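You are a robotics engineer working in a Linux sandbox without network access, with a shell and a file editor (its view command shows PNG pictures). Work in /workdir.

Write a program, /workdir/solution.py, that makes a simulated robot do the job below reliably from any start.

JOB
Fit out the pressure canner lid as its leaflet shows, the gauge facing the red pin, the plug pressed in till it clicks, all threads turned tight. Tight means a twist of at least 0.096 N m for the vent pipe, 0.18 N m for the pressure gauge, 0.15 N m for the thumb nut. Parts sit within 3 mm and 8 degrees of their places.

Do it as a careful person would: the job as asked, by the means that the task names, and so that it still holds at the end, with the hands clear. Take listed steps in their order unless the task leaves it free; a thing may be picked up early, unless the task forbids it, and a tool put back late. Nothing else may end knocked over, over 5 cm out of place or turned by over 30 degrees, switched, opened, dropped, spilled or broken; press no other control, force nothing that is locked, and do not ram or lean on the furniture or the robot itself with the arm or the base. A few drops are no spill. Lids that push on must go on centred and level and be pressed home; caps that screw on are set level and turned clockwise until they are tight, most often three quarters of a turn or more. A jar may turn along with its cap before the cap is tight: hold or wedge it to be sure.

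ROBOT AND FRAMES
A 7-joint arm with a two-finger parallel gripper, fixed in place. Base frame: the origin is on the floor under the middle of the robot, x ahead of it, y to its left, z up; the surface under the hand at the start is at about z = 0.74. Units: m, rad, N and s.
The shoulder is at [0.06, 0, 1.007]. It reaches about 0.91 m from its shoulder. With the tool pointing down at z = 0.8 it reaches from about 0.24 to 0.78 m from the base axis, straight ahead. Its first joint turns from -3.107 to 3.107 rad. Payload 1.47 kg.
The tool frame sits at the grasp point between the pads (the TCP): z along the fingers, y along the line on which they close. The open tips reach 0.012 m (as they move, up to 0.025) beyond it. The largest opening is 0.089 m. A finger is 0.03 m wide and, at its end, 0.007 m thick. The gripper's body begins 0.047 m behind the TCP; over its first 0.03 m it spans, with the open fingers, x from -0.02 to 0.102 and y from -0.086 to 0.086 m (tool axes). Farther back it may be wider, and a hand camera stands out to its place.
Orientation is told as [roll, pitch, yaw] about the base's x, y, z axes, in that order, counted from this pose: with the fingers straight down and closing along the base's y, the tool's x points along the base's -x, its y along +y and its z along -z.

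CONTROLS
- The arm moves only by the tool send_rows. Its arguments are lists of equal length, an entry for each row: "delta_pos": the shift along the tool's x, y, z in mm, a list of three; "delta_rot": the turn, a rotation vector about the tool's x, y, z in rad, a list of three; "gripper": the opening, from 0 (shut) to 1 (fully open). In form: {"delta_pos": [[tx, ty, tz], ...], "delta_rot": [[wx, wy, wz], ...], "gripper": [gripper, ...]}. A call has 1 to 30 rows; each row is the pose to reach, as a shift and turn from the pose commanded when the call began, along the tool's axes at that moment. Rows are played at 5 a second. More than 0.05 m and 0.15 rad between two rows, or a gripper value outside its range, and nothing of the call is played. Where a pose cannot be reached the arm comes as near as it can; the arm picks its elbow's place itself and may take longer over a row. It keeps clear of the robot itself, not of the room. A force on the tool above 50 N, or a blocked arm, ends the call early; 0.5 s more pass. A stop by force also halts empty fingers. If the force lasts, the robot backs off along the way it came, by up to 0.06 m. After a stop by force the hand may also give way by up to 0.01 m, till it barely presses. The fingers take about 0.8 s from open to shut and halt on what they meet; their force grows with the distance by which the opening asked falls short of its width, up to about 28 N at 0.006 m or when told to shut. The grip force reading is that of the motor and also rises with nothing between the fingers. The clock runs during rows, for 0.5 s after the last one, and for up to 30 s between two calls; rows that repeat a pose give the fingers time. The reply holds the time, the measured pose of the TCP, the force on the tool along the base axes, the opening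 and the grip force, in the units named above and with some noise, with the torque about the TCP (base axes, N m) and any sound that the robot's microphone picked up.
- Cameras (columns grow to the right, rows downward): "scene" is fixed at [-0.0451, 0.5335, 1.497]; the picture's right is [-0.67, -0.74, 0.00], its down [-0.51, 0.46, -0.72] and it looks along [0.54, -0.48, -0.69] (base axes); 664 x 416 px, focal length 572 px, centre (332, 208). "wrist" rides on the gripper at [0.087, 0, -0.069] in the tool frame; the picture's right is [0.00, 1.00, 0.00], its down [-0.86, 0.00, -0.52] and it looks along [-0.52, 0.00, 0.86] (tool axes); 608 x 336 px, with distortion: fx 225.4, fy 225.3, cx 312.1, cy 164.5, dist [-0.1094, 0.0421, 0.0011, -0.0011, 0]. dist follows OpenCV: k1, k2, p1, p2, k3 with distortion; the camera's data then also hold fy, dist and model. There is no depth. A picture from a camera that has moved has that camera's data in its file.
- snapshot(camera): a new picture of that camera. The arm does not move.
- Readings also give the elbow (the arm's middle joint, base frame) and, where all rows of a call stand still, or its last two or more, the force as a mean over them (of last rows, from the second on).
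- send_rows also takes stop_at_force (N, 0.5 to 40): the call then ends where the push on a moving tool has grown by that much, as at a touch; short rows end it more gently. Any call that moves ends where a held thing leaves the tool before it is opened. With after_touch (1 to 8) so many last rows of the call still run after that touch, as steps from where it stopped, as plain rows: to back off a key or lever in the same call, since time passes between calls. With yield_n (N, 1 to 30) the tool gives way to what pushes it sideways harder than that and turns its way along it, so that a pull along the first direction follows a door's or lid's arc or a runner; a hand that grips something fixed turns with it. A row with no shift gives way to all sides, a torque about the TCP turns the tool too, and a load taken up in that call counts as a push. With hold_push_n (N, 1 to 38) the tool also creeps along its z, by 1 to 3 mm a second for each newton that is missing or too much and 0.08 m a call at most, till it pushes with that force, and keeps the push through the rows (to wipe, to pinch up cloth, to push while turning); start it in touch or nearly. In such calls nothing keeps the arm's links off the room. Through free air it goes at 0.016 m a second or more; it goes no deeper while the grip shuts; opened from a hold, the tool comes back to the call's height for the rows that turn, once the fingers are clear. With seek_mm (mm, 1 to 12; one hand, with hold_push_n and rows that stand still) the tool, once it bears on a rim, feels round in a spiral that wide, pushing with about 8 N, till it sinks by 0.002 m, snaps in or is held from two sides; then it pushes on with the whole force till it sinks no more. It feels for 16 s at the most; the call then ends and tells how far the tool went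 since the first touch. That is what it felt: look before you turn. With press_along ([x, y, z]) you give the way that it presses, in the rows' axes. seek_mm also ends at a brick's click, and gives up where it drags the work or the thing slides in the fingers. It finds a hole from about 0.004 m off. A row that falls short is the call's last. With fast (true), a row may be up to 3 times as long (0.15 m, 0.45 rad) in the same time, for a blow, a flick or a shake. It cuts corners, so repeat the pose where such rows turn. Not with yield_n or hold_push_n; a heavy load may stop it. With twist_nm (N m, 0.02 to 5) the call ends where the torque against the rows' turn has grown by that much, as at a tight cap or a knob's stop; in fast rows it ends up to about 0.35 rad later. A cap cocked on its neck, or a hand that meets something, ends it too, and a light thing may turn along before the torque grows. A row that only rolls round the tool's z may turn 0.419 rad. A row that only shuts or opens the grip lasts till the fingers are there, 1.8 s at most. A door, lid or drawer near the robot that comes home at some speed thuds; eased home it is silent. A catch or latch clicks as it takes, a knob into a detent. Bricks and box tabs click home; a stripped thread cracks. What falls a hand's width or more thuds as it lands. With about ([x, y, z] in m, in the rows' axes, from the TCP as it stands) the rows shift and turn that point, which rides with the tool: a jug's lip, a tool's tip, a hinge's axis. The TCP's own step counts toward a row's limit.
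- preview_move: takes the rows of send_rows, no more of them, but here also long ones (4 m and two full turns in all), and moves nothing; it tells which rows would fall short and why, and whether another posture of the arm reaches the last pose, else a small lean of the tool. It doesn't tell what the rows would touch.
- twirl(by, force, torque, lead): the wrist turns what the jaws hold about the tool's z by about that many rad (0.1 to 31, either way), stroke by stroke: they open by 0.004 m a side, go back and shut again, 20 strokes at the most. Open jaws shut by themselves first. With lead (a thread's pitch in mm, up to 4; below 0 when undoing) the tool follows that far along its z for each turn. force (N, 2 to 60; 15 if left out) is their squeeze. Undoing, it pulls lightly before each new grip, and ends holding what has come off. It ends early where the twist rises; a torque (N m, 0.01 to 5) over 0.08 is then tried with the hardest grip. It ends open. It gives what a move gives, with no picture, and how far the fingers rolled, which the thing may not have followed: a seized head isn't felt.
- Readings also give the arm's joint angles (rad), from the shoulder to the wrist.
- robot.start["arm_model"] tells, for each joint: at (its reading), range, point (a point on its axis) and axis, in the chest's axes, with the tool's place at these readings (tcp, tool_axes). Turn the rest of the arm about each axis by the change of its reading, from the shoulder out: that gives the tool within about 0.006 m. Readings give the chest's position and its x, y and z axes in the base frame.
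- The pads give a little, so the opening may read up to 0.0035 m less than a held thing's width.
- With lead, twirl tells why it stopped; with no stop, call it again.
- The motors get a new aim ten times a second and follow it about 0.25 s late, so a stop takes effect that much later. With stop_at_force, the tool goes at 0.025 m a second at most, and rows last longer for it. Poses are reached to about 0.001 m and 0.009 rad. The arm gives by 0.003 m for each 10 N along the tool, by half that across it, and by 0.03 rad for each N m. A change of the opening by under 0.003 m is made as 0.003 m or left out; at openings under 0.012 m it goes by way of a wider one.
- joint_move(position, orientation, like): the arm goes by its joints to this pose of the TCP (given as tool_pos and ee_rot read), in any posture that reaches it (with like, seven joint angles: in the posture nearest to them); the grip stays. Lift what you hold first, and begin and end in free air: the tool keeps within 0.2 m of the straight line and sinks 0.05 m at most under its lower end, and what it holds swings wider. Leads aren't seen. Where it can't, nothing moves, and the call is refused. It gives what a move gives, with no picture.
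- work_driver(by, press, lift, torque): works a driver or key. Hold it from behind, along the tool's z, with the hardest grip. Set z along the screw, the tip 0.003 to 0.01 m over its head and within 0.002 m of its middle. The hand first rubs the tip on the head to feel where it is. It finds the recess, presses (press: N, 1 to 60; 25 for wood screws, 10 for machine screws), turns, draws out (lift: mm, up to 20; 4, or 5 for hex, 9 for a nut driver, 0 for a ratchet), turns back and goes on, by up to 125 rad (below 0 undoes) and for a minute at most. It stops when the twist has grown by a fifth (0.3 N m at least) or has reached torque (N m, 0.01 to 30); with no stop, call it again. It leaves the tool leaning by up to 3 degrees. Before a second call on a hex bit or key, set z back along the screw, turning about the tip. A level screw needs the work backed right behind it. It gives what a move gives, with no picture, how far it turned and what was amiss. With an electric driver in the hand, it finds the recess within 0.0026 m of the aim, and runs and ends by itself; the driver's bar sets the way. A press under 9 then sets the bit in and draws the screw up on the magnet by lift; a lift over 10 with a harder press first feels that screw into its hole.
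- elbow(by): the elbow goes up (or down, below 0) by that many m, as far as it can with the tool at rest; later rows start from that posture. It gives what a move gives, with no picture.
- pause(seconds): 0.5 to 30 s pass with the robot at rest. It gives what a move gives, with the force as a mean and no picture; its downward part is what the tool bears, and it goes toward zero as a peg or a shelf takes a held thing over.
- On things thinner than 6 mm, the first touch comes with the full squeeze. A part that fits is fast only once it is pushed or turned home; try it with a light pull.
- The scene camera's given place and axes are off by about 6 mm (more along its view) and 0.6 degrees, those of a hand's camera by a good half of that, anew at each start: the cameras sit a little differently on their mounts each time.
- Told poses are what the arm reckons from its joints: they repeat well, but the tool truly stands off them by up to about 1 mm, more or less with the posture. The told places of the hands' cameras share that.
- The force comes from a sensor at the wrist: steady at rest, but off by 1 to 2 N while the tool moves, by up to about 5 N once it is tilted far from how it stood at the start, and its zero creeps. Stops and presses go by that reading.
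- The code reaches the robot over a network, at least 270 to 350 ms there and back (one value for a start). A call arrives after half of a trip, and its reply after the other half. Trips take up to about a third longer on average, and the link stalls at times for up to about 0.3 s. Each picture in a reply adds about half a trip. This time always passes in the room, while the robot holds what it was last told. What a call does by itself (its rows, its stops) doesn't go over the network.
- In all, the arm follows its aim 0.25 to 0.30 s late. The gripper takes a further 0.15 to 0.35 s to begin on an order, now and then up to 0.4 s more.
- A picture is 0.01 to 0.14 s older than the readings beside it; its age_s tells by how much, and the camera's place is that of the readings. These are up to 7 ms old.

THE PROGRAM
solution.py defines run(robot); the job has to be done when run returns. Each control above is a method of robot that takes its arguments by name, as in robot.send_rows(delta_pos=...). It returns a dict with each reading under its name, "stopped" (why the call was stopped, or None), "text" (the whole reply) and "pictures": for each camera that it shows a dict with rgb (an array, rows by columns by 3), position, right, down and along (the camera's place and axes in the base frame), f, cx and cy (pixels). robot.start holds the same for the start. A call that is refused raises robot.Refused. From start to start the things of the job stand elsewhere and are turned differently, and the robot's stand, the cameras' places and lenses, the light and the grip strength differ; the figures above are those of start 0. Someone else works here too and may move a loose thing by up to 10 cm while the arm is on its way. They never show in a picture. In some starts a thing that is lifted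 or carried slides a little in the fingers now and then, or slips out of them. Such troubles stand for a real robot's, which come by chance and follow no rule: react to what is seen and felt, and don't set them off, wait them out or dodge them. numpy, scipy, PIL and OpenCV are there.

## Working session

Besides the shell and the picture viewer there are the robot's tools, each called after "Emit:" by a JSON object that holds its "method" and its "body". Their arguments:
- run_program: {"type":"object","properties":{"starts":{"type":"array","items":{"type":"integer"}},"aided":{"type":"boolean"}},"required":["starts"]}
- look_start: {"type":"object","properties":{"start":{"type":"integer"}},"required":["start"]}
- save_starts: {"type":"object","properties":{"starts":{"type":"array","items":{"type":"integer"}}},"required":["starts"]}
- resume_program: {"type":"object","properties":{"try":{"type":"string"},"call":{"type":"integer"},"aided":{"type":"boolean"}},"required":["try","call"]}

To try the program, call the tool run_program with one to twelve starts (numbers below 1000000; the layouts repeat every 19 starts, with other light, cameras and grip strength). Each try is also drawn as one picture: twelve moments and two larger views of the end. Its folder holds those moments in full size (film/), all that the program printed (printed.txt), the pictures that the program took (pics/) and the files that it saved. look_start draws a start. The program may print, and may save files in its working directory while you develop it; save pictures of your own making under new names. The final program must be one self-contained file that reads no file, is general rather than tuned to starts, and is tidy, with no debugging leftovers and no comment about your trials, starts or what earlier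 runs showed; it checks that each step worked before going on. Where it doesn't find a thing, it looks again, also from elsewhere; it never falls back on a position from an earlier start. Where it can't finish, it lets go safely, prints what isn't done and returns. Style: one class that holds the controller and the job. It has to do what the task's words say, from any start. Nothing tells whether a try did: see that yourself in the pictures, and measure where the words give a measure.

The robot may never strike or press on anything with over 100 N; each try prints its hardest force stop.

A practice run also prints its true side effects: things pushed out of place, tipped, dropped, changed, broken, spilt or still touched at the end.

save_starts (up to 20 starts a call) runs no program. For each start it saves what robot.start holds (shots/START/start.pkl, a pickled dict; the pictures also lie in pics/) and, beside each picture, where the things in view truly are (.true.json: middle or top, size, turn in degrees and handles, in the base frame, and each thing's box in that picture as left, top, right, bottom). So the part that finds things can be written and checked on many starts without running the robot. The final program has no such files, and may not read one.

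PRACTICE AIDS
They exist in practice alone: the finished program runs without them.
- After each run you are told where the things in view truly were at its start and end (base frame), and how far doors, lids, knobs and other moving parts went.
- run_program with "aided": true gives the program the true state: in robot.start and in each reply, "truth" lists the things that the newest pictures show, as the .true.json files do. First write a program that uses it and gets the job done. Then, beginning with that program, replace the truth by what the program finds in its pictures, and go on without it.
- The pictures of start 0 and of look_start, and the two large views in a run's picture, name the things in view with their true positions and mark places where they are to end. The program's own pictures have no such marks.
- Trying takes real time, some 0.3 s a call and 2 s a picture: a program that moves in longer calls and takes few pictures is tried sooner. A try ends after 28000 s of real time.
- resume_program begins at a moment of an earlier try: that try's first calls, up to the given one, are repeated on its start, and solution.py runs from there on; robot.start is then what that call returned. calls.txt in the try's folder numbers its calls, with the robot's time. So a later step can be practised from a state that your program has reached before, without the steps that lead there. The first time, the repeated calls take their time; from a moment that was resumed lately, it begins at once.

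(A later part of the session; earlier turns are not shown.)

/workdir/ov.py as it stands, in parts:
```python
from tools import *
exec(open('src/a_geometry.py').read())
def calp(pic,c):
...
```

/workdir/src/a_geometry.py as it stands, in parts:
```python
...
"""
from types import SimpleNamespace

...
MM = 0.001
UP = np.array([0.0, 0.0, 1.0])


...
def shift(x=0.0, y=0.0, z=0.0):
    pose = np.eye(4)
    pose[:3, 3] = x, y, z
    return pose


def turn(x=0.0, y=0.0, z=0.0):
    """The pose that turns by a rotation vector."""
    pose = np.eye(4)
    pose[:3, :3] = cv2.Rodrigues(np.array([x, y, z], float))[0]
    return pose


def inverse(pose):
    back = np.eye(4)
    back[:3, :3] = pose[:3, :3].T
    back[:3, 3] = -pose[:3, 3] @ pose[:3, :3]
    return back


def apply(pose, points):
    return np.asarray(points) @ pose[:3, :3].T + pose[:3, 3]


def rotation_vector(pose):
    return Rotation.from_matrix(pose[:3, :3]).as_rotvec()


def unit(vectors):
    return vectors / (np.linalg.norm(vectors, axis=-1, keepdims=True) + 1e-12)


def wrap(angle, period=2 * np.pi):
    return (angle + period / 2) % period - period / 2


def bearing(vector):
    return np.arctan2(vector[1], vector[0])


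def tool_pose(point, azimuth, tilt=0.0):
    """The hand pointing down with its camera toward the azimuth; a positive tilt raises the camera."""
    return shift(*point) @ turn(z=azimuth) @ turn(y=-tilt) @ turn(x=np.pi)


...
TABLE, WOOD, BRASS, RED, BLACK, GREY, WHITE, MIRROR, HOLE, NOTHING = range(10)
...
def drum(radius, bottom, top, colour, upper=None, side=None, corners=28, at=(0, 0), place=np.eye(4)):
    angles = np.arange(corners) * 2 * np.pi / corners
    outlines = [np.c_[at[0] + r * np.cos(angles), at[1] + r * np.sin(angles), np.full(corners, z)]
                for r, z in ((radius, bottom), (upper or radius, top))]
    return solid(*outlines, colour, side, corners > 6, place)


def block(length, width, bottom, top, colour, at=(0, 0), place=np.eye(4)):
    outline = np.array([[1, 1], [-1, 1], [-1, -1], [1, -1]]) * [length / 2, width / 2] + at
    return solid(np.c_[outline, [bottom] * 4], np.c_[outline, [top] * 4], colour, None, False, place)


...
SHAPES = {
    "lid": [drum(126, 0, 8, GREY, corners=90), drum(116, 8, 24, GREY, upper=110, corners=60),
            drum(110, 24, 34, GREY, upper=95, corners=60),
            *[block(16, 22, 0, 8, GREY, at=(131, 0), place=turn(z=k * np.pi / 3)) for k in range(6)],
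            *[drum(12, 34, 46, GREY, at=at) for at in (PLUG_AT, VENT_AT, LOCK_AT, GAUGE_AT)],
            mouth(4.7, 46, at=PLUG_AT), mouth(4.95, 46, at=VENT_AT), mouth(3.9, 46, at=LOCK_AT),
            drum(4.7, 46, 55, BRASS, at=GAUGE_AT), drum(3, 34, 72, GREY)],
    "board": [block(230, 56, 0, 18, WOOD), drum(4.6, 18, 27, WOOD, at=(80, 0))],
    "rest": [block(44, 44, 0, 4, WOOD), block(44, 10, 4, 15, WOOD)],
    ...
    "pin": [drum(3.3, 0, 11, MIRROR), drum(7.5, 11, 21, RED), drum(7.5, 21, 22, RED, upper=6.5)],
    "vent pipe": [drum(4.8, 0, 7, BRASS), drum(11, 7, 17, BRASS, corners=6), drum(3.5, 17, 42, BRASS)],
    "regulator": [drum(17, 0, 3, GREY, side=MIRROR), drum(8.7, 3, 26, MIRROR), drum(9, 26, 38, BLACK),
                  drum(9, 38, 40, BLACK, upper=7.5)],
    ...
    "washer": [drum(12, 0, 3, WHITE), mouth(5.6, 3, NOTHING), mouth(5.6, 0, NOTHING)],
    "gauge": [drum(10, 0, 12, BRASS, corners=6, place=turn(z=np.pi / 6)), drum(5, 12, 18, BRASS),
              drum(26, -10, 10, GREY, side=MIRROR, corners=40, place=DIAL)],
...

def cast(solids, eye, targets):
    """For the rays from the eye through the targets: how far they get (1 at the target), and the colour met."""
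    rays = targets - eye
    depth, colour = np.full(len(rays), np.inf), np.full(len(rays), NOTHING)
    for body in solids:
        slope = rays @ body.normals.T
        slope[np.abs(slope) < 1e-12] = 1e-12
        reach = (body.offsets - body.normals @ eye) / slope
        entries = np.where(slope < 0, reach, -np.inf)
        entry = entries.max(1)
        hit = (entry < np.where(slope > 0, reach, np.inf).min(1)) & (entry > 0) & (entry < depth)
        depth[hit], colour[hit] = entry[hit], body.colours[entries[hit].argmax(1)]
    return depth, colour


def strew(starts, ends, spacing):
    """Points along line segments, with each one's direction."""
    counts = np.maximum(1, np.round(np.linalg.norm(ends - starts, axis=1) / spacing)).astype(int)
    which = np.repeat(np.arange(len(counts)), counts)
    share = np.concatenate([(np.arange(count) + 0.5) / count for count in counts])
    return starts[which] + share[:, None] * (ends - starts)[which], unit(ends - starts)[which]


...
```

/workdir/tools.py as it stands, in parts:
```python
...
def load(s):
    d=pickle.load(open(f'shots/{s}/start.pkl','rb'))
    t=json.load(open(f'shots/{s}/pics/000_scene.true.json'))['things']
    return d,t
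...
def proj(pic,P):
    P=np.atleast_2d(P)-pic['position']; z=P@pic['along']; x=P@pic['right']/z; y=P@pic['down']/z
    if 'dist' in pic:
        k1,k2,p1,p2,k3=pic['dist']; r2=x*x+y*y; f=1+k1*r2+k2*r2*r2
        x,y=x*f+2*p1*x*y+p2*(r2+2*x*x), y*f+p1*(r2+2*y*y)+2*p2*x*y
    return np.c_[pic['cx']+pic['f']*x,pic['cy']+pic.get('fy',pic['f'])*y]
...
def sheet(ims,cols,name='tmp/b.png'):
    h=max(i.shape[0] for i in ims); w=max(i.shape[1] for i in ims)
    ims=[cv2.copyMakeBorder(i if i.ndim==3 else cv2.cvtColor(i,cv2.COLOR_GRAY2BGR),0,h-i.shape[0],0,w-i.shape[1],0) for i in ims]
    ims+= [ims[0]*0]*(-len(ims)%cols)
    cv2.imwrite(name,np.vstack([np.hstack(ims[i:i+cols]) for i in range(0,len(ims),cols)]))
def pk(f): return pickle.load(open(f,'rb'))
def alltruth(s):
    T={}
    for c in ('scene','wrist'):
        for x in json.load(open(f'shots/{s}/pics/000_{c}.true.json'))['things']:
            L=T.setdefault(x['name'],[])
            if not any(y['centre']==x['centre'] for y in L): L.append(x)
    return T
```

View /workdir/tmp/b.png

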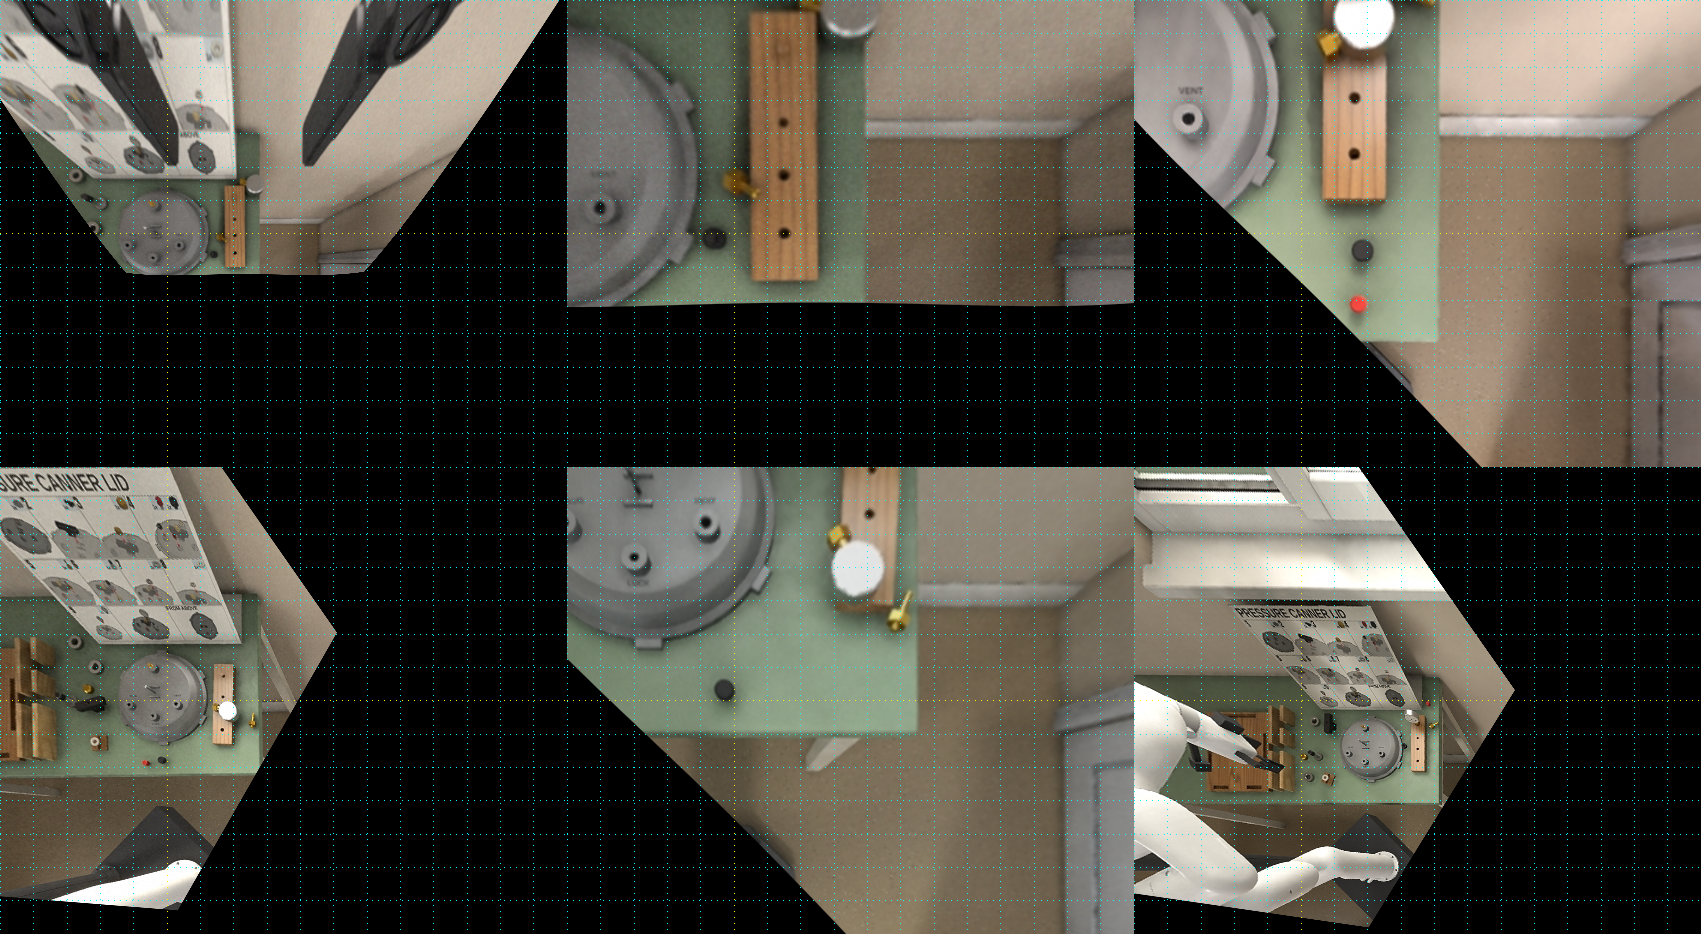

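```bash
cd /workdir
python3 - <<'E'
s=open('src/a_geometry.py').read()
s+='''

def skin(solids, spacing):
    """Points spread over the surfaces of the solids."""
    rings = []
    for body in solids:
        levels = np.linspace(0, 1, int(np.linalg.norm(body.upper[0] - body.lower[0]) / spacing) + 2)
        rings += [body.lower + level * (body.upper - body.lower) for level in levels]
        for rim in (body.lower, body.upper):
            middle = rim.mean(0)
            rings += [middle + share * (rim - middle)
                      for share in np.linspace(0, 1, int(np.linalg.norm(rim[0] - middle) / spacing) + 2)]
    points = strew(np.vstack(rings), np.vstack([np.roll(ring, -1, 0) for ring in rings]), spacing / 2)[0]
    return points[np.unique(np.round(points / spacing), axis=0, return_index=True)[1]]


SKINS = {kind: skin(solids, {"lid": 6, "board": 4, "leaflet": 12}.get(kind, 2) * MM) for kind, solids in SHAPES.items()}
'''
s=s.replace('''    "board": [''','''    "leaflet": [block(2, 420, 0, 321, WHITE, place=turn(y=0.465))],
    "board": [''')
s=s.replace('''drum(17, 0, 3, GREY, side=MIRROR), drum(8.7, 3, 26, MIRROR)''','''drum(17, 0, 6, GREY, side=MIRROR), drum(8.7, 6, 26, MIRROR)''')
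s=s.replace('''drum(4.8, 0, 7, BRASS), drum(11, 7, 17, BRASS, corners=6), drum(3.5, 17, 42, BRASS)''','''drum(4.5, 0, 6, BRASS), drum(11, 6, 17, BRASS, corners=6), drum(3.5, 17, 42, BRASS)''')
s=s.replace('drum(10, 0, 12, BRASS, corners=6','drum(11, 0, 12, BRASS, corners=6')
open('src/a_geometry.py','w').write(s)
E
cat > src/b_arm.py <<'E'


# ---------------------------------------------------------------- the arm and the hand

FULL_OPENING = 0.0888


def read_arm(start):
    model, chest = start["arm_model"], shift(*start["chest position"])
    chest[:3, :3] = np.transpose(start["chest axes"])
    tool = shift(*model["tcp"])
    tool[:3, :3] = np.transpose(model["tool_axes"])
    return SimpleNamespace(joints=np.array(model["at"]), limits=np.array(model["range"]), tool=chest @ tool,
                           points=apply(chest, model["point"]), axes=unit(np.array(model["axis"])) @ chest[:3, :3].T)


def chain(arm, joints):
    """The tool's pose at these joint angles, and each joint's place and axis."""
    pose, points, axes = np.eye(4), [], []
    for point, axis, angle in zip(arm.points, arm.axes, joints - arm.joints):
        points.append(apply(pose, point))
        axes.append(pose[:3, :3] @ axis)
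        link = turn(*axis * angle)
        link[:3, 3] = point - link[:3, :3] @ point
        pose = pose @ link
    return pose @ arm.tool, np.array(points), np.array(axes)


def solve(arm, goal, seed):
    """Joint angles near the seed that reach the goal well within the arm's range, or None."""
    joints = np.array(seed, float)
    for _ in range(40):
        pose, points, axes = chain(arm, joints)
        error = np.r_[goal[:3, 3] - pose[:3, 3], 0.3 * cv2.Rodrigues(goal[:3, :3] @ pose[:3, :3].T)[0].ravel()]
        if np.linalg.norm(error) < 0.3 * MM and abs(joints[2]) < 0.02:
            joints = wrap(joints)
            free = np.minimum(joints - arm.limits[:, 0], arm.limits[:, 1] - joints).min() > 0.25
            bent = np.linalg.norm(points[5] - points[1]) < 0.635 and abs(joints[5]) > 0.25
            return joints if free and bent else None
        slopes = np.vstack([np.cross(axes, pose[:3, 3] - points).T, 0.3 * axes.T, np.eye(7)[2]])
        step = np.linalg.solve(slopes.T @ slopes + 2e-4 * np.eye(7), slopes.T @ np.r_[error, -joints[2]])
        joints += step * 0.5 / max(0.5, np.abs(step).max())
        joints[3] = max(joints[3], 0.55)
    return None


def postures(arm, goal):
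    """The elbow-up postures that reach the goal, one for each way of bending the wrist."""
    azimuth = bearing(goal[:3, 3] - 0.2 * goal[:3, 2] - arm.points[0])
    roll = wrap(azimuth - bearing(goal[:3, 0]))
    side = np.sign(np.cross([np.cos(azimuth), np.sin(azimuth), 0], goal[:3, 2])[2])
    twists = (0, 1.6 * side) if goal[2, 2] > -0.75 else (0,)
    found = [solve(arm, goal, [azimuth, 0.3, 0, 1.8, twist, 1.3, roll]) for twist in twists]
    return [joints for joints in found if joints is not None]


def tip_depth(width):
    """How far the fingertips reach beyond the TCP at this opening."""
    return np.sqrt(0.055 ** 2 - (width / 2 - 0.0089) ** 2) - 0.0301


def hand_boxes(width, opening):
    """Lower and upper corners of boxes round the hand, whose fingers move between the width and the opening."""
    tip, inner, outer = tip_depth(width) / MM, width / 2 / MM, opening / 2 / MM
    fingers = [[(-15, inner, tip - 14), (15, outer + 8, tip)],
               [(-16, inner, tip - 40), (16, outer + 13, tip - 14)],
               [(-22, inner, tip - 110), (22, max(outer + 44, 66), tip - 40)]]
    fingers += [[(low[0], -high[1], low[2]), (high[0], -low[1], high[2])] for low, high in fingers]
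    body = [[(-29, -54, -80), (29, 54, -43)], [(-58, -54, -150), (42, 54, -78)], [(-45, -45, -290), (45, 45, -150)],
            [(25, -25, -115), (85, 25, -78)], [(69, -25, -103), (107, 25, -65)]]
    return np.array(fingers + body) * MM


def box_corners(boxes):
    picks = np.indices((2, 2, 2)).reshape(3, -1).T
    return boxes[:, picks, np.arange(3)].reshape(-1, 3)


def box_gap(boxes, points):
    """The distance from the boxes to the nearest of the points, up to 30 mm."""
    points = points[np.all((points > boxes.min((0, 1)) - 0.03) & (points < boxes.max((0, 1)) + 0.03), axis=1)][:, None]
    outside = np.maximum(np.maximum(boxes[:, 0] - points, points - boxes[:, 1]), 0)
    return np.sqrt((outside ** 2).sum(2).min(initial=0.03 ** 2))
E
cat > t2.py <<'E'
from tools import *
import time
for f in ('a_geometry','b_arm'): exec(open(f'src/{f}.py').read())
print({k:len(v) for k,v in SKINS.items()})
d,t=load(0); arm=read_arm(d)
for r in (0.35,0.5,0.7,0.8):
  for tilt in (-40,-20,0,25,50,70):
    t0=time.time(); row=[]
    for az in range(-180,180,30):
        P=postures(arm,tool_pose([r,0,0.8],np.radians(az),np.radians(tilt)))
        row.append(' '.join('%4.1f/%4.1f'%(q[4],q[5]) for q in P).ljust(9)[:19])
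    print(r,tilt,'%.3f'%((time.time()-t0)/12),'|'.join(row))
print([ (round(q,2),round(np.linalg.norm(np.subtract(*chain(arm,np.array([0,0,0,q,0,1,0]))[1][[5,1]])),3)) for q in np.arange(0,1.4,0.15)])
E
python3 t2.py
```

```text
{'lid': 5613, 'leaflet': 1207, 'board': 2228, 'rest': 1521, 'handle': 2225, 'nut': 587, 'plug': 512, 'pin': 315, 'vent pipe': 621, 'regulator': 1297, 'ring': 935, 'washer': 359, 'gauge': 2408}
0.35 -40 0.001          |         |         | 0.8/ 1.0| 0.5/ 1.1| 0.2/ 1.3|-0.0/ 1.3|-0.2/ 1.3|-0.5/ 1.1|-0.8/ 1.0|         |         
0.35 -20 0.001          |         |         | 0.6/ 0.7| 0.4/ 0.8| 0.2/ 0.9|-0.0/ 0.9|-0.2/ 0.9|-0.4/ 0.8|-0.6/ 0.7|         |         
0.35 0 0.001          | 0.0/ 0.5| 0.0/ 0.5| 0.0/ 0.5| 0.0/ 0.5| 0.0/ 0.5| 0.0/ 0.5| 0.0/ 0.5| 0.0/ 0.5| 0.0/ 0.5| 0.0/ 0.5| 0.0/ 0.5
0.35 25 0.001          |         |-0.4/ 0.9|-0.7/ 0.7|         |         |         |         |         | 0.7/ 0.7| 0.4/ 0.9|         
0.35 50 0.002          |         |         |-0.8/ 1.1 -0.8/ 1.1|-1.3/ 0.9 -1.3/ 0.9|         |         |         | 1.3/ 0.9  1.3/ 0.9| 0.8/ 1.1  0.8/ 1.1|         |         
0.35 70 0.003          |         |         |         |         |         |         |         |         |         |         |         
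0.5 -40 0.001          | 1.9/ 0.4| 1.2/ 0.7| 0.8/ 1.0| 0.5/ 1.3| 0.2/ 1.5|-0.0/ 1.6|-0.2/ 1.5|-0.5/ 1.3|-0.8/ 1.0|-1.2/ 0.7|-1.9/ 0.4
0.5 -20 0.001          |         | 0.7/ 0.5| 0.5/ 0.7| 0.4/ 0.9| 0.2/ 1.1|-0.0/ 1.1|-0.2/ 1.1|-0.4/ 0.9|-0.5/ 0.7|-0.7/ 0.5|         
0.5 0 0.001          | 0.0/ 0.6| 0.0/ 0.6| 0.0/ 0.6| 0.0/ 0.6| 0.0/ 0.6| 0.0/ 0.6| 0.0/ 0.6| 0.0/ 0.6| 0.0/ 0.6| 0.0/ 0.6| 0.0/ 0.6
0.5 25 0.001          |         |-0.4/ 1.0|-0.6/ 0.8|-0.9/ 0.5|         |         |         | 0.9/ 0.5| 0.6/ 0.8| 0.4/ 1.0|         
0.5 50 0.002          |         |-0.6/ 1.5 -0.6/ 1.5|-0.9/ 1.2 -0.9/ 1.2|-1.4/ 0.9 -1.4/ 0.9|-2.1/ 0.6 -2.1/ 0.6|-0.0/-1.0| 2.1/ 0.6  2.1/ 0.6| 1.4/ 0.9  1.4/ 0.9| 0.9/ 1.2  0.9/ 1.2| 0.6/ 1.5  0.6/ 1.5|         
0.5 70 0.004          |         |-0.7/ 1.8 -0.7/ 1.8|-1.0/ 1.5 -1.0/ 1.5|-1.5/ 1.2 -1.5/ 1.2|         |         |         | 1.5/ 1.2  1.5/ 1.2| 1.0/ 1.5  1.0/ 1.5| 0.7/ 1.8  0.7/ 1.8|         
0.7 -40 0.004          | 1.4/ 0.3| 1.0/ 0.8| 0.7/ 1.2|         |         |         |         |         |-0.7/ 1.2|-1.0/ 0.8|-1.4/ 0.3
0.7 -20 0.002          | 0.4/ 0.5| 0.5/ 0.7| 0.4/ 1.0| 0.3/ 1.3|         |         |         |-0.3/ 1.3|-0.4/ 1.0|-0.5/ 0.7|-0.4/ 0.5
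0.7 0 0.001          | 0.0/ 1.0| 0.0/ 1.0| 0.0/ 1.0| 0.0/ 1.0| 0.0/ 1.0| 0.0/ 1.0| 0.0/ 1.0| 0.0/ 1.0| 0.0/ 1.0| 0.0/ 1.0| 0.0/ 1.0
0.7 25 0.003          |         |-0.3/ 1.4|-0.5/ 1.1|-0.6/ 0.7|-0.6/ 0.4|         | 0.6/ 0.4| 0.6/ 0.7| 0.5/ 1.1| 0.3/ 1.4|         
0.7 50 0.008          |         |         |-0.9/ 1.4 -0.9/ 1.4|-1.2/ 0.9 -1.2/ 0.9|-1.8/ 0.5 -1.8/ 0.5|-0.0/-0.6| 1.8/ 0.5  1.8/ 0.5| 1.2/ 0.9  1.2/ 0.9| 0.9/ 1.4  0.9/ 1.4|         |         
0.7 70 0.008          |         |         |-1.1/ 1.6 -1.1/ 1.6|-1.5/ 1.2 -1.5/ 1.2|-2.2/ 0.9 -2.2/ 0.9|-0.0/-1.1| 2.2/ 0.9  2.2/ 0.9| 1.5/ 1.2  1.5/ 1.2| 1.1/ 1.6  1.1/ 1.6|         |         
0.8 -40 0.005          | 1.1/ 0.4| 0.9/ 0.9|         |         |         |         |         |         |         |-0.9/ 0.9|-1.1/ 0.4
0.8 -20 0.005          | 0.3/ 0.7| 0.4/ 1.0|         |         |         |         |         |         |         |-0.4/ 1.0|-0.3/ 0.7
0.8 0 0.008          |         |         |         |         |         |         |         |         |         |         |         
0.8 25 0.005          |         |         |         |-0.5/ 1.0|-0.4/ 0.6| 0.0/ 0.4| 0.4/ 0.6| 0.5/ 1.0|         |         |         
0.8 50 0.011          |         |         |         |-1.1/ 1.0 -1.1/ 1.0|-1.5/ 0.4 -1.5/ 0.4|-0.0/-0.3| 1.5/ 0.4  1.5/ 0.4| 1.1/ 1.0  1.1/ 1.0|         |         |         
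0.8 70 0.011          |         |         |         |-1.5/ 1.2 -1.5/ 1.2|-2.1/ 0.7 -2.1/ 0.7|-0.0/-0.8| 2.1/ 0.7  2.1/ 0.7| 1.5/ 1.2  1.5/ 1.2|         |         |         
[(np.float64(0.0), np.float64(0.636)), (np.float64(0.15), np.float64(0.644)), (np.float64(0.3), np.float64(0.648)), (np.float64(0.45), np.float64(0.649)), (np.float64(0.6), np.float64(0.646)), (np.float64(0.75), np.float64(0.639)), (np.float64(0.9), np.float64(0.629)), (np.float64(1.05), np.float64(0.615)), (np.float64(1.2), np.float64(0.598)), (np.float64(1.35), np.float64(0.577))]
```

```bash
cd /workdir && python3 - <<'E'
from tools import *
from scipy.ndimage import map_coordinates, gaussian_filter
us=np.arange(0.1,0.55,0.001); zs=np.arange(1.25,0.72,-0.001); U,Z=np.meshgrid(us,zs)
acc=0;n=0
for s in (0,1,2,3,4,5,7,8,9,11,13,15):
    d,t=load(s); T=alltruth(s)['pressure canner lid'][0]; L=T['centre']; a=np.radians(T['yaw']+90)
    for c in ('scene','wrist'):
        pic=d['pictures'][c]; g=np.log(gaussian_filter(pic['rgb'].mean(2),1)+10); e=np.hypot(*np.gradient(g)); E=[]
        for v in (-0.15,-0.08,0,0.08,0.15):
            P=np.stack([L[0]+U*np.cos(a)-v*np.sin(a),L[1]+U*np.sin(a)+v*np.cos(a),Z],-1).reshape(-1,3)
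            uv=proj(pic,P); E.append(map_coordinates(e,[uv[:,1],uv[:,0]],order=1).reshape(U.shape))
        if c=='scene': acc=acc+np.minimum(np.median(E,0),0.06); p=pic['position']-L; print(s,round(p[0]*np.cos(a)+p[1]*np.sin(a),2),round(pic['position'][2],2))
im=cv2.cvtColor((255*acc/acc.max()).astype(np.uint8),cv2.COLOR_GRAY2BGR)
im[::50,::4]=(0,255,255); im[::4,::50]=(0,255,255)
cv2.imwrite('tmp/b.png',cv2.resize(im,None,fx=1.6,fy=1.6))
E
```

```text
0 -0.53 1.5
1 -0.29 1.42
2 -0.41 1.47
3 -0.37 1.47
4 -0.26 1.45
5 -0.51 1.71
7 -0.57 1.35
8 -0.38 1.55
9 -0.37 1.52
11 -0.49 1.47
13 -0.38 1.59
15 -0.24 1.38
```

View /workdir/tmp/b.png

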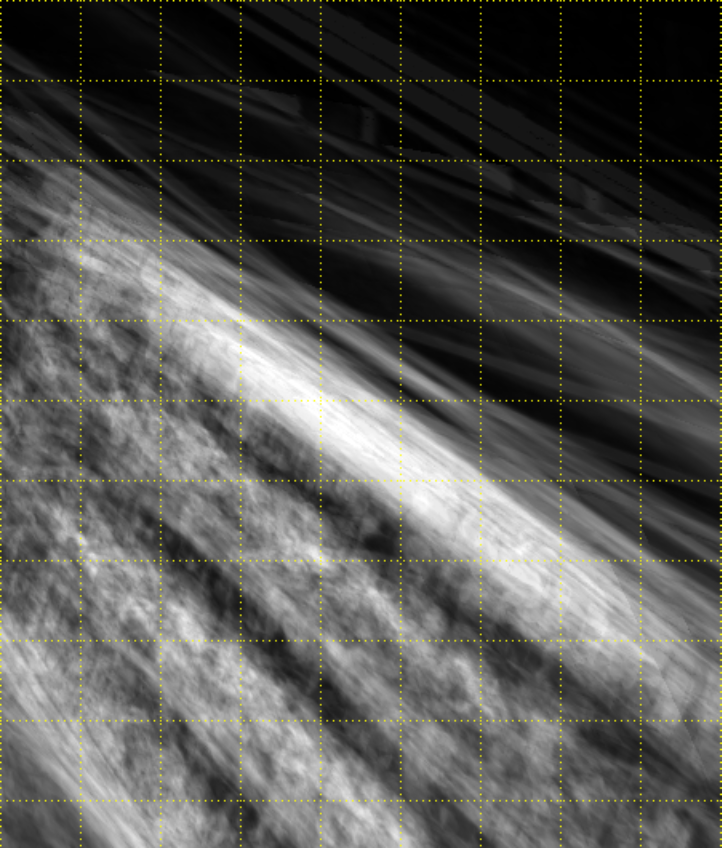

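```bash
cd /workdir && cat > src/d_motion.py <<'E'


class CannerFitter:
    """Moves the robot, keeps track of where things are, and does the job step by step."""

    def __init__(self, robot):
        self.robot = robot
        self.reading = robot.start
        self.arm = read_arm(robot.start)
        self.opening = FULL_OPENING
        self.mount = np.eye(4)
        self.poses = {}
        self.room = np.zeros((0, 3))
        self.load = np.zeros((0, 2, 3))

    # ------------------------------------------------------------ moving

    @property
    def tool(self):
        pose = shift(*self.reading["tool_pos"])
        pose[:3, :3] = Rotation.from_euler("xyz", self.reading["ee_rot"]).as_matrix() * [-1, 1, -1]
        return pose

    @property
    def joints(self):
        return np.array(self.reading["joint angles"])

    def glide(self, goal, step=0.02, turn_step=0.1, rest=0, **guards):
        """Moves the tool along a straight line; tells whether it went all the way."""
        move = inverse(self.tool) @ goal
        offset, spin = move[:3, 3], rotation_vector(move)
        rows = int(np.clip(np.ceil(max(np.linalg.norm(offset) / step, np.linalg.norm(spin) / turn_step)), 1, 30 - rest))
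        shares = np.minimum(np.arange(1, rows + rest + 1) / rows, 1)[:, None]
        self.reading = self.robot.send_rows(delta_pos=(shares * offset / MM).tolist(), delta_rot=(shares * spin).tolist(),
                                            gripper=[self.opening / FULL_OPENING] * len(shares), **guards)
        return not self.reading["stopped"] and np.linalg.norm(self.tool[:3, 3] - goal[:3, 3]) < 3 * MM

    def grip(self, opening):
        self.opening = min(opening, FULL_OPENING)
        self.glide(self.tool, rest=2)
        return self.reading["grip_width"]

    def obstacles(self, *except_for):
        return np.vstack([self.room] + [apply(pose, SKINS[kind_of(name)]) for name, pose in self.poses.items()
                                        if name not in except_for])

    def arm_is_clear(self, joints, points):
        places = chain(self.arm, joints)[1]
        balls = places[5] + np.linspace(0, 1, 6)[:, None] * (places[3] - places[5])
        points = points[points[:, 2] > balls[:, 2].min() - 0.075]
        return balls[:, 2].min() > TABLE_TOP + 0.075 and not (np.linalg.norm(points[:, None] - balls, axis=2) < 0.075).any()

    def path_is_clear(self, start, end, points, margin):
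        width = self.reading["grip_width"]
        boxes = np.vstack([hand_boxes(width, width), self.load])
        for joints in np.linspace(start, end, int(np.abs(end - start).max() / 0.06) + 3)[1:]:
            if clearance(chain(self.arm, joints)[0], boxes, points) < margin or not self.arm_is_clear(joints, points):
                return False
        return True

    def travel(self, goal, joints, *carried):
        """Goes to a pose by the lowest way that is clear; tells whether it got there."""
        points = self.obstacles(*carried)
        for rise in (0, 0.02, 0.05, 0.09, 0.14, 0.2, 0.28):
            height = min(self.tool[2, 3], goal[2, 3]) + rise
            high = [aloft(pose, height) for pose in (self.tool, goal)]
            turning = [solve(self.arm, pose, seed) for pose, seed in zip(high, (self.joints, joints))]
            turning[0] = self.joints if turning[0] is None and np.allclose(high[0], self.tool) else turning[0]
            if turning[0] is None or turning[1] is None or not self.path_is_clear(*turning, points, 12 * MM):
                continue
            if self.path_is_clear(turning[1], joints, points, 0.5 * MM):
                break
        else:
            return False
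        if not np.allclose(high[0], self.tool) and not self.glide(high[0]):
            return False
        try:
            self.reading = self.robot.joint_move(position=high[1][:3, 3].tolist(), like=turning[1].tolist(),
                                                 orientation=Rotation.from_matrix(high[1][:3, :3] * [-1, 1, -1]).as_euler("xyz").tolist())
        except self.robot.Refused as refusal:
            print("refused", refusal)
            return False
        return not self.reading["stopped"] and self.glide(goal, rest=1)

    # ------------------------------------------------------------ looking

    def look(self, target, distance, others=(), *carried):
        """Takes a picture of the target from a side that the other views don't have."""
        points, width = self.obstacles(*carried), self.reading["grip_width"]
        boxes = np.vstack([hand_boxes(width, width), self.load])
        options = []
        for azimuth, tilt in itertools.product(np.radians(range(0, 360, 30)), np.radians([-15, 0, 20, 45, 65])):
            pose = tool_pose(target, azimuth, tilt) @ shift(*-(CAMERA_AT + distance * CAMERA_AIM))
            eye = apply(pose, CAMERA_AT)
            likeness = max((unit(eye - target) @ unit(view.eye - target) for view in others), default=0)
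            for joints in postures(self.arm, pose):
                options.append((8 * max(likeness - 0.7, 0) + 0.15 * np.abs(joints - self.joints).max() + 0.4 * abs(tilt), pose, joints))
        for _, pose, joints in sorted(options, key=lambda option: option[0]):
            if clearance(pose, boxes, points) > 12 * MM and self.travel(pose, joints, *carried):
                return self.picture()
        return None
E
cat >> src/b_arm.py <<'E'


def clearance(tool, boxes, points):
    """How near the boxes, which ride with the tool, come to the table or to the points."""
    return min(apply(tool, box_corners(boxes))[:, 2].min() - TABLE_TOP, box_gap(boxes, apply(inverse(tool), points)))


def aloft(pose, height):
    """The pose raised to at least this height, and drawn toward the robot the more it is raised."""
    rise = max(height - pose[2, 3], 0)
    return shift(*rise * UP - 0.5 * max(rise - 0.05, 0) * unit(pose[:3, 3] * [1, 1, 0])) @ pose
E
python3 - <<'E'
s=open('src/a_geometry.py').read()
s=s.replace('from types import','import itertools\nfrom types import').replace('UP = np.array([0.0, 0.0, 1.0])','UP = np.array([0.0, 0.0, 1.0])\nTABLE_TOP = 0.74')
s=s.replace('''def cast(''','''def kind_of(name):
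    return "ring" if name.endswith("ring") else name


def cast(''')
open('src/a_geometry.py','w').write(s)
s=open('src/b_arm.py').read()
s=s.replace('FULL_OPENING = 0.0888','FULL_OPENING = 0.0888\nCAMERA_AT, CAMERA_AIM = np.array([0.087, 0, -0.069]), np.array([-0.52, 0, 0.854])')
open('src/b_arm.py','w').write(s)
E
cat > truthpose.py <<'E'
NAMES={'lid handle':'handle','lock pin':'pin','regulator weight':'regulator','weight ring':'ring','gauge washer':'washer','thumb nut':'nut','safety plug':'plug','vent pipe':'vent pipe','pressure gauge':'gauge','fittings board':'board','pressure canner lid':'lid','washer rest':'rest','canner lid leaflet':'leaflet'}
def true_pose(t):
    k=NAMES[t['name']]; c=t['centre']; yaw=np.radians(t['yaw']); tilt=np.radians(t['tilt'])
    if k=='leaflet': return shift(c[0],c[1],0.74)@turn(z=yaw+np.pi/2)@shift(x=-0.072)
    h={'handle':32,'pin':22,'regulator':40,'ring':9,'washer':3,'nut':13,'plug':19,'vent pipe':42,'gauge':69,'board':27,'lid':72,'rest':15}[k]*MM
    P=shift(*c)@turn(z=yaw)@turn(x=tilt)@turn(z={'handle':np.pi/2,'lid':np.pi/2,'board':np.pi/2,'gauge':-np.pi/2,'rest':np.pi/2}.get(k,0))@shift(z=-h/2)
    if t['tilt'] in (0,180) and abs(t['foot_top_z'][0]-0.74)<1e-4: P[2,3]=0.74+(h if t['tilt'] else 0)
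    return P
def true_poses(truth,P):
    for t in truth:
        if t['name'] not in NAMES: continue
        k=NAMES[t['name']]; p=true_pose(t)
        if k=='ring':
            near=[n for n in ('first ring','second ring') if n in P and np.linalg.norm(P[n][:3,3]-p[:3,3])<0.005]
            free=[n for n in ('first ring','second ring') if n not in P]
            if not near+free: continue
            k=(near+free)[0]
        P[k]=p
    return P
E
cat > collect.py <<'E'
import pickle
class Dev(CannerFitter):
    n=0; tag=''
    def picture(s):
        r=s.robot.snapshot(camera='wrist'); pic=dict(r['pictures']['wrist'])
        true_poses(r['truth'],s.poses)
        for t in r['truth']:
            if 'rail' in t['name']: s.rails[tuple(t['centre'])]=apply(shift(*t['centre'][:2],0.74)@turn(z=np.radians(t['yaw'])),skin([block(t['size'][0]/MM,t['size'][1]/MM,0,46,WOOD)],0.008))
        s.room=np.vstack([s.wall]+list(s.rails.values()))
        pickle.dump(dict(pic=pic,truth=r['truth'],tool=s.tool,width=s.reading['grip_width'],joints=s.joints),open(f'v_{s.n:03d}_{s.tag}.pkl','wb')); s.n+=1
        return SimpleNamespace(eye=np.array(pic['position']))
def run(robot):
    s=Dev(robot); s.rails={}
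    pickle.dump({k:v for k,v in robot.start.items()},open('start.pkl','wb'))
    true_poses(robot.start['truth'],s.poses); P=s.poses
    s.wall=np.zeros((0,3))
    if 'lid' not in P:
        a=np.radians(45); c=np.mean([P[k][:3,3] for k in ('handle','nut','regulator','washer','pin','plug','vent pipe','gauge')],0); c[2]=0.74
        P['leaflet']=shift(*c)@turn(z=a)@shift(x=0.167); s.tag='first'; s.look(c,0.38)
    L=P['lid']; P.setdefault('leaflet',L@shift(x=0.167))
    s.wall=apply(P['leaflet'],skin([block(10,1200,0,600,GREY,at=(148,0)),block(80,1200,280,340,GREY,at=(105,0))],0.025)); s.room=s.wall
    views=[]; s.tag='lid'
    for d in (0.3,0.2,0.16,0.16):
        views.append(s.look(apply(L,[0,0,0.04]),d,views)); print(s.reading['time'],s.joints)
    for tag,spots in (('left',((-0.1,0.22),(0.1,0.22))),('right',((0.08,-0.2),(-0.12,-0.18)))):
        views=[]; s.tag=tag
        for u,v in spots+spots[:1]:
            views.append(s.look(apply(L,[u,v,0]),0.25,views)); print(s.reading['time'],s.joints)
    for name in sorted([k for k in P if k not in('lid','board','rest','leaflet')],key=lambda k:apply(inverse(L),P[k][:3,3])[1]):
        views=[]; s.tag=name.replace(' ','_')
        for k in range(2):
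            v=s.look(apply(P[name],SKINS[kind_of(name)].mean(0)),0.15,views); print(name,v is not None,s.reading['time'],s.joints)
            if v: views.append(v)
    s.tag='wall'
    for z in (0.2,0.42):
        g=tool_pose(apply(L,[0.03,0,z]),bearing(L[:3,0]),1.5); q=postures(s.arm,g)
        if q and s.travel(g,q[0]): s.picture()
E
cat src/a_geometry.py src/b_arm.py src/d_motion.py truthpose.py collect.py > solution.py; python3 -c "import solution"
```

```text
(no output)
```

Emit:
{"method": "run_program", "body": {"starts": [100,101], "aided": true}}

```text
start 100: the program ran to its end; ended at 154 s after 99 calls; force stops 0; side effects: none; picture: runs/014_start100/film.png
truly, at the start (base frame, m): lid handle middle [0.323, 0.565, 0.756], turned 43.0 degrees; lock pin middle [0.673, 0.345, 0.751], turned 18.0 degrees; regulator weight middle [0.191, 0.52, 0.76], turned 152.0 degrees; weight ring middle [0.102, 0.485, 0.744], turned -26.0 degrees; weight ring middle [0.285, 0.632, 0.744], turned 34.0 degrees; gauge washer middle [0.154, 0.425, 0.756], turned -65.0 degrees; thumb nut middle [0.149, 0.559, 0.746], turned 75.0 degrees; safety plug middle [0.478, 0.298, 0.749], turned 125.0 degrees; vent pipe middle [0.629, 0.269, 0.75], turned 74.0 degrees; pressure gauge middle [0.583, 0.315, 0.792], turned -45.0 degrees; pressure canner lid middle [0.371, 0.385, 0.776], turned -45.0 degrees; washer rest middle [0.154, 0.425, 0.747], turned -65.0 degrees; canner lid leaflet middle [0.54, 0.554, 0.883], turned -45.0 degrees; long rail middle [0.064, 0.544, 0.762], turned -45.0 degrees; fittings board middle [0.527, 0.258, 0.753], turned -45.0 degrees; short rail middle [0.16, 0.641, 0.762], turned -45.0 degrees
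truly, at the end (base frame, m): lid handle middle [0.268, 0.561, 0.756], turned 41.0 degrees; lock pin middle [0.673, 0.345, 0.751], turned 18.0 degrees; regulator weight middle [0.191, 0.52, 0.76], turned 152.0 degrees; weight ring middle [0.102, 0.485, 0.744], turned -26.0 degrees; weight ring middle [0.285, 0.632, 0.744], turned 34.0 degrees; gauge washer middle [0.154, 0.425, 0.756], turned -65.0 degrees; thumb nut middle [0.149, 0.559, 0.746], turned 75.0 degrees; safety plug middle [0.478, 0.298, 0.749], turned 125.0 degrees; vent pipe middle [0.629, 0.269, 0.75], turned 74.0 degrees; pressure gauge middle [0.583, 0.315, 0.792], turned -45.0 degrees; canner lid leaflet middle [0.54, 0.554, 0.883], turned -45.0 degrees; pressure canner lid middle [0.371, 0.385, 0.776], turned -45.0 degrees
2.9 [ 1.005 -0.045  0.003  2.091  0.     1.096 -2.133]
8.3 [ 8.920e-01  2.320e-01  5.000e-03  2.007e+00 -2.000e-03  9.010e-01
 -1.500e-01]
12.8 [ 0.815  0.297 -0.045  2.025  0.333  0.923  1.075]
17.1 [ 0.874  0.124 -0.042  2.332  0.368  0.518  2.1  ]
20.9 [ 1.271  0.086  0.035  2.192 -0.005  0.866  1.834]
25.4 [ 1.134  0.784  0.031  1.141 -0.016  1.218  1.164]
30.0 [ 1.361  0.253  0.049  1.969 -0.016  0.918 -0.15 ]
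34.2 [ 0.564  0.613  0.007  1.424 -0.005  1.103 -0.476]
38.6 [ 0.515 -0.136  0.051  2.442  0.01   0.841 -1.531]
45.3 [ 0.473  0.483 -0.012  1.63   0.     1.028  1.51 ]
vent pipe True 48.9 [ 0.468  0.702 -0.009  1.506  0.012  0.935  1.501]
vent pipe True 57.1 [ 0.408  0.684  0.033  1.536 -0.033  0.92  -1.117]
pin True 66.5 [ 0.487  0.801 -0.014  1.395  0.222  0.735  2.429]
pin True 70.0 [ 0.483  0.801 -0.012  1.393  0.222  0.737  2.417]
gauge True 73.7 [ 0.562  0.616 -0.019  1.511  0.012  1.019  2.635]
gauge True 79.3 [ 0.541  0.555  0.01   1.614 -0.009  0.967  0.562]
plug True 83.2 [ 0.597  0.353  0.033  2.084 -0.021  0.71   0.644]
plug True 87.8 [ 0.56   0.311 -0.005  2.197  0.45   0.541  1.745]
handle True 93.0 [ 1.136  0.658  0.014  1.55  -0.005  0.932  1.152]
handle True 97.8 [ 1.117  0.525 -0.01   1.843  0.232  0.552  2.492]
washer True 101.4 [ 1.309  0.157  0.056  2.335 -0.016  0.648  2.423]
washer True 107.0 [ 1.309  0.113  0.051  2.395 -0.009  0.634  0.318]
regulator True 110.6 [ 1.281  0.389  0.051  2.    -0.026  0.75   0.3  ]
regulator True 115.1 [ 1.253  0.4   -0.016  2.005  0.391  0.73   1.464]
second ring True 119.3 [ 1.215  0.852  0.037  1.26  -0.033  1.031  0.728]
second ring True 124.3 [ 1.176  0.75  -0.01   1.487  0.312  0.773  2.005]
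first ring True 128.3 [ 1.491e+00  3.250e-01  3.000e-03  2.136e+00 -2.000e-03  6.810e-01
  2.543e+00]
first ring True 134.8 [1.347 0.412 0.051 1.977 0.229 0.932 0.721]
nut True 140.7 [ 1.342  0.492  0.066  1.868 -0.04   0.78  -0.665]
nut True 148.1 [1.316 0.478 0.017 1.915 0.382 0.709 1.566]

start 101: the program ran to its end; ended at 144 s after 97 calls; force stops 0; side effects: none; picture: runs/014_start101/film.png
truly, at the start (base frame, m): lid handle middle [0.597, 0.345, 0.756], turned -10.0 degrees; lock pin middle [0.313, -0.039, 0.751], turned -79.0 degrees; regulator weight middle [0.472, 0.261, 0.76], turned 3.0 degrees; weight ring middle [0.534, 0.253, 0.744], turned -172.0 degrees; weight ring middle [0.486, 0.333, 0.744], turned -85.0 degrees; gauge washer middle [0.373, 0.273, 0.756], turned -62.0 degrees; thumb nut middle [0.336, 0.345, 0.746], turned 48.0 degrees; safety plug middle [0.604, -0.128, 0.749], turned -32.0 degrees; vent pipe middle [0.487, -0.081, 0.75], turned -103.0 degrees; pressure gauge middle [0.311, -0.115, 0.76], turned -133.0 degrees; fittings board middle [0.449, -0.131, 0.753], turned -83.0 degrees; pressure canner lid middle [0.485, 0.06, 0.776], turned -90.0 degrees; canner lid leaflet middle [0.724, 0.06, 0.883], turned -90.0 degrees; washer rest middle [0.373, 0.273, 0.747], turned -62.0 degrees
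truly, at the end (base frame, m): lid handle middle [0.597, 0.345, 0.756], turned -10.0 degrees; lock pin middle [0.313, -0.039, 0.751], turned -79.0 degrees; regulator weight middle [0.472, 0.261, 0.76], turned 3.0 degrees; weight ring middle [0.534, 0.253, 0.744], turned -172.0 degrees; weight ring middle [0.486, 0.333, 0.744], turned -85.0 degrees; gauge washer middle [0.373, 0.273, 0.756], turned -62.0 degrees; thumb nut middle [0.336, 0.345, 0.746], turned 48.0 degrees; safety plug middle [0.604, -0.128, 0.749], turned -32.0 degrees; vent pipe middle [0.487, -0.081, 0.75], turned -103.0 degrees; pressure gauge middle [0.311, -0.115, 0.76], turned -133.0 degrees; canner lid leaflet middle [0.724, 0.06, 0.883], turned -90.0 degrees; pressure canner lid middle [0.485, 0.06, 0.776], turned -90.0 degrees
4.2 [-0.024 -0.145  0.003  2.197  0.     1.089  1.55 ]
9.3 [ 0.11   0.024  0.044  2.274  0.     0.838 -0.37 ]
13.7 [ 0.155  0.009  0.105  2.44  -0.415  0.668 -1.504]
18.9 [ 0.108  0.229 -0.054  2.098  0.178  1.044  0.469]
24.1 [ 0.586  0.08   0.063  2.197 -0.005  0.86   0.648]
28.0 [ 0.431  0.576 -0.002  1.485  0.003  1.079  0.949]
33.0 [ 0.616 -0.154  0.058  2.463  0.012  0.831  2.759]
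37.4 [-0.323  0.178 -0.009  2.072  0.     0.892  2.285]
41.1 [-0.497 -0.469  0.012  2.735  0.005  0.876  2.128]
46.3 [-0.279  0.398 -0.012  1.761  0.007  0.984  0.23 ]
gauge True 50.2 [-0.358 -0.161 -0.087  2.658  0.009  0.908  0.075]
gauge True 54.3 [-0.239 -0.335 -0.016  2.85  -0.391  0.74  -0.995]
plug True 58.6 [-0.22   0.461 -0.016  1.895  0.012  0.785 -0.243]
plug True 63.6 [-0.208  0.4    0.03   2.047 -0.391  0.559 -1.95 ]
vent pipe True 67.0 [-0.215  0.183  0.012  2.323 -0.01   0.642 -2.281]
vent pipe True 72.3 [-0.127  0.14  -0.066  2.382  0.017  0.62  -0.211]
pin True 75.7 [-0.089 -0.201 -0.035  2.724 -0.054  0.88  -0.082]
pin True 79.8 [-3.280e-01 -3.680e-01 -2.000e-03  2.902e+00  3.740e-01  7.300e-01
  9.390e-01]
first ring True 86.6 [ 0.492  0.419  0.007  1.986 -0.007  0.738  0.504]
first ring True 90.9 [ 0.433  0.389 -0.016  2.07   0.433  0.62   1.644]
regulator True 94.3 [ 0.623  0.288 -0.04   2.154  0.017  0.705  1.62 ]
regulator True 99.8 [ 0.531  0.262  0.026  2.194 -0.01   0.686 -0.483]
washer True 103.2 [ 0.613  0.058  0.094  2.468 -0.01   0.616 -0.332]
washer True 107.3 [ 0.632  0.061  0.182  2.482 -0.489  0.597 -1.398]
second ring True 111.1 [ 0.625  0.433  0.028  1.967 -0.017  0.744 -0.911]
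second ring True 118.0 [ 0.572  0.449 -0.002  1.955  0.384  0.764  1.333]
handle True 121.7 [ 0.588  0.712 -0.003  1.456  0.003  0.97   1.108]
handle True 126.4 [ 0.578  0.574 -0.042  1.763  0.265  0.59   2.436]
nut True 131.2 [ 0.881  0.199  0.028  2.314 -0.014  0.634  2.489]
nut True 138.6 [ 0.885  0.152  0.01   2.379 -0.005  0.609 -0.15 ]
```

```bash
cd /workdir && sed -i "s/; print(s.reading\['time'\],s.joints)//; s/; print(name,v is not None,s.reading\['time'\],s.joints)//" collect.py && cat src/a_geometry.py src/b_arm.py src/d_motion.py truthpose.py collect.py > solution.py; python3 - <<'E'
from tools import *
fs=sorted(glob.glob('runs/014_start101/v_*'))
print([f.split('/')[-1] for f in fs][-4:])
ims=[pk(f)['pic']['rgb'][...,::-1] for f in fs[:10]+fs[-2:]]
sheet(ims,3)
E
```

```text
['v_027_handle.pkl', 'v_028_nut.pkl', 'v_029_nut.pkl', 'v_030_wall.pkl']
```

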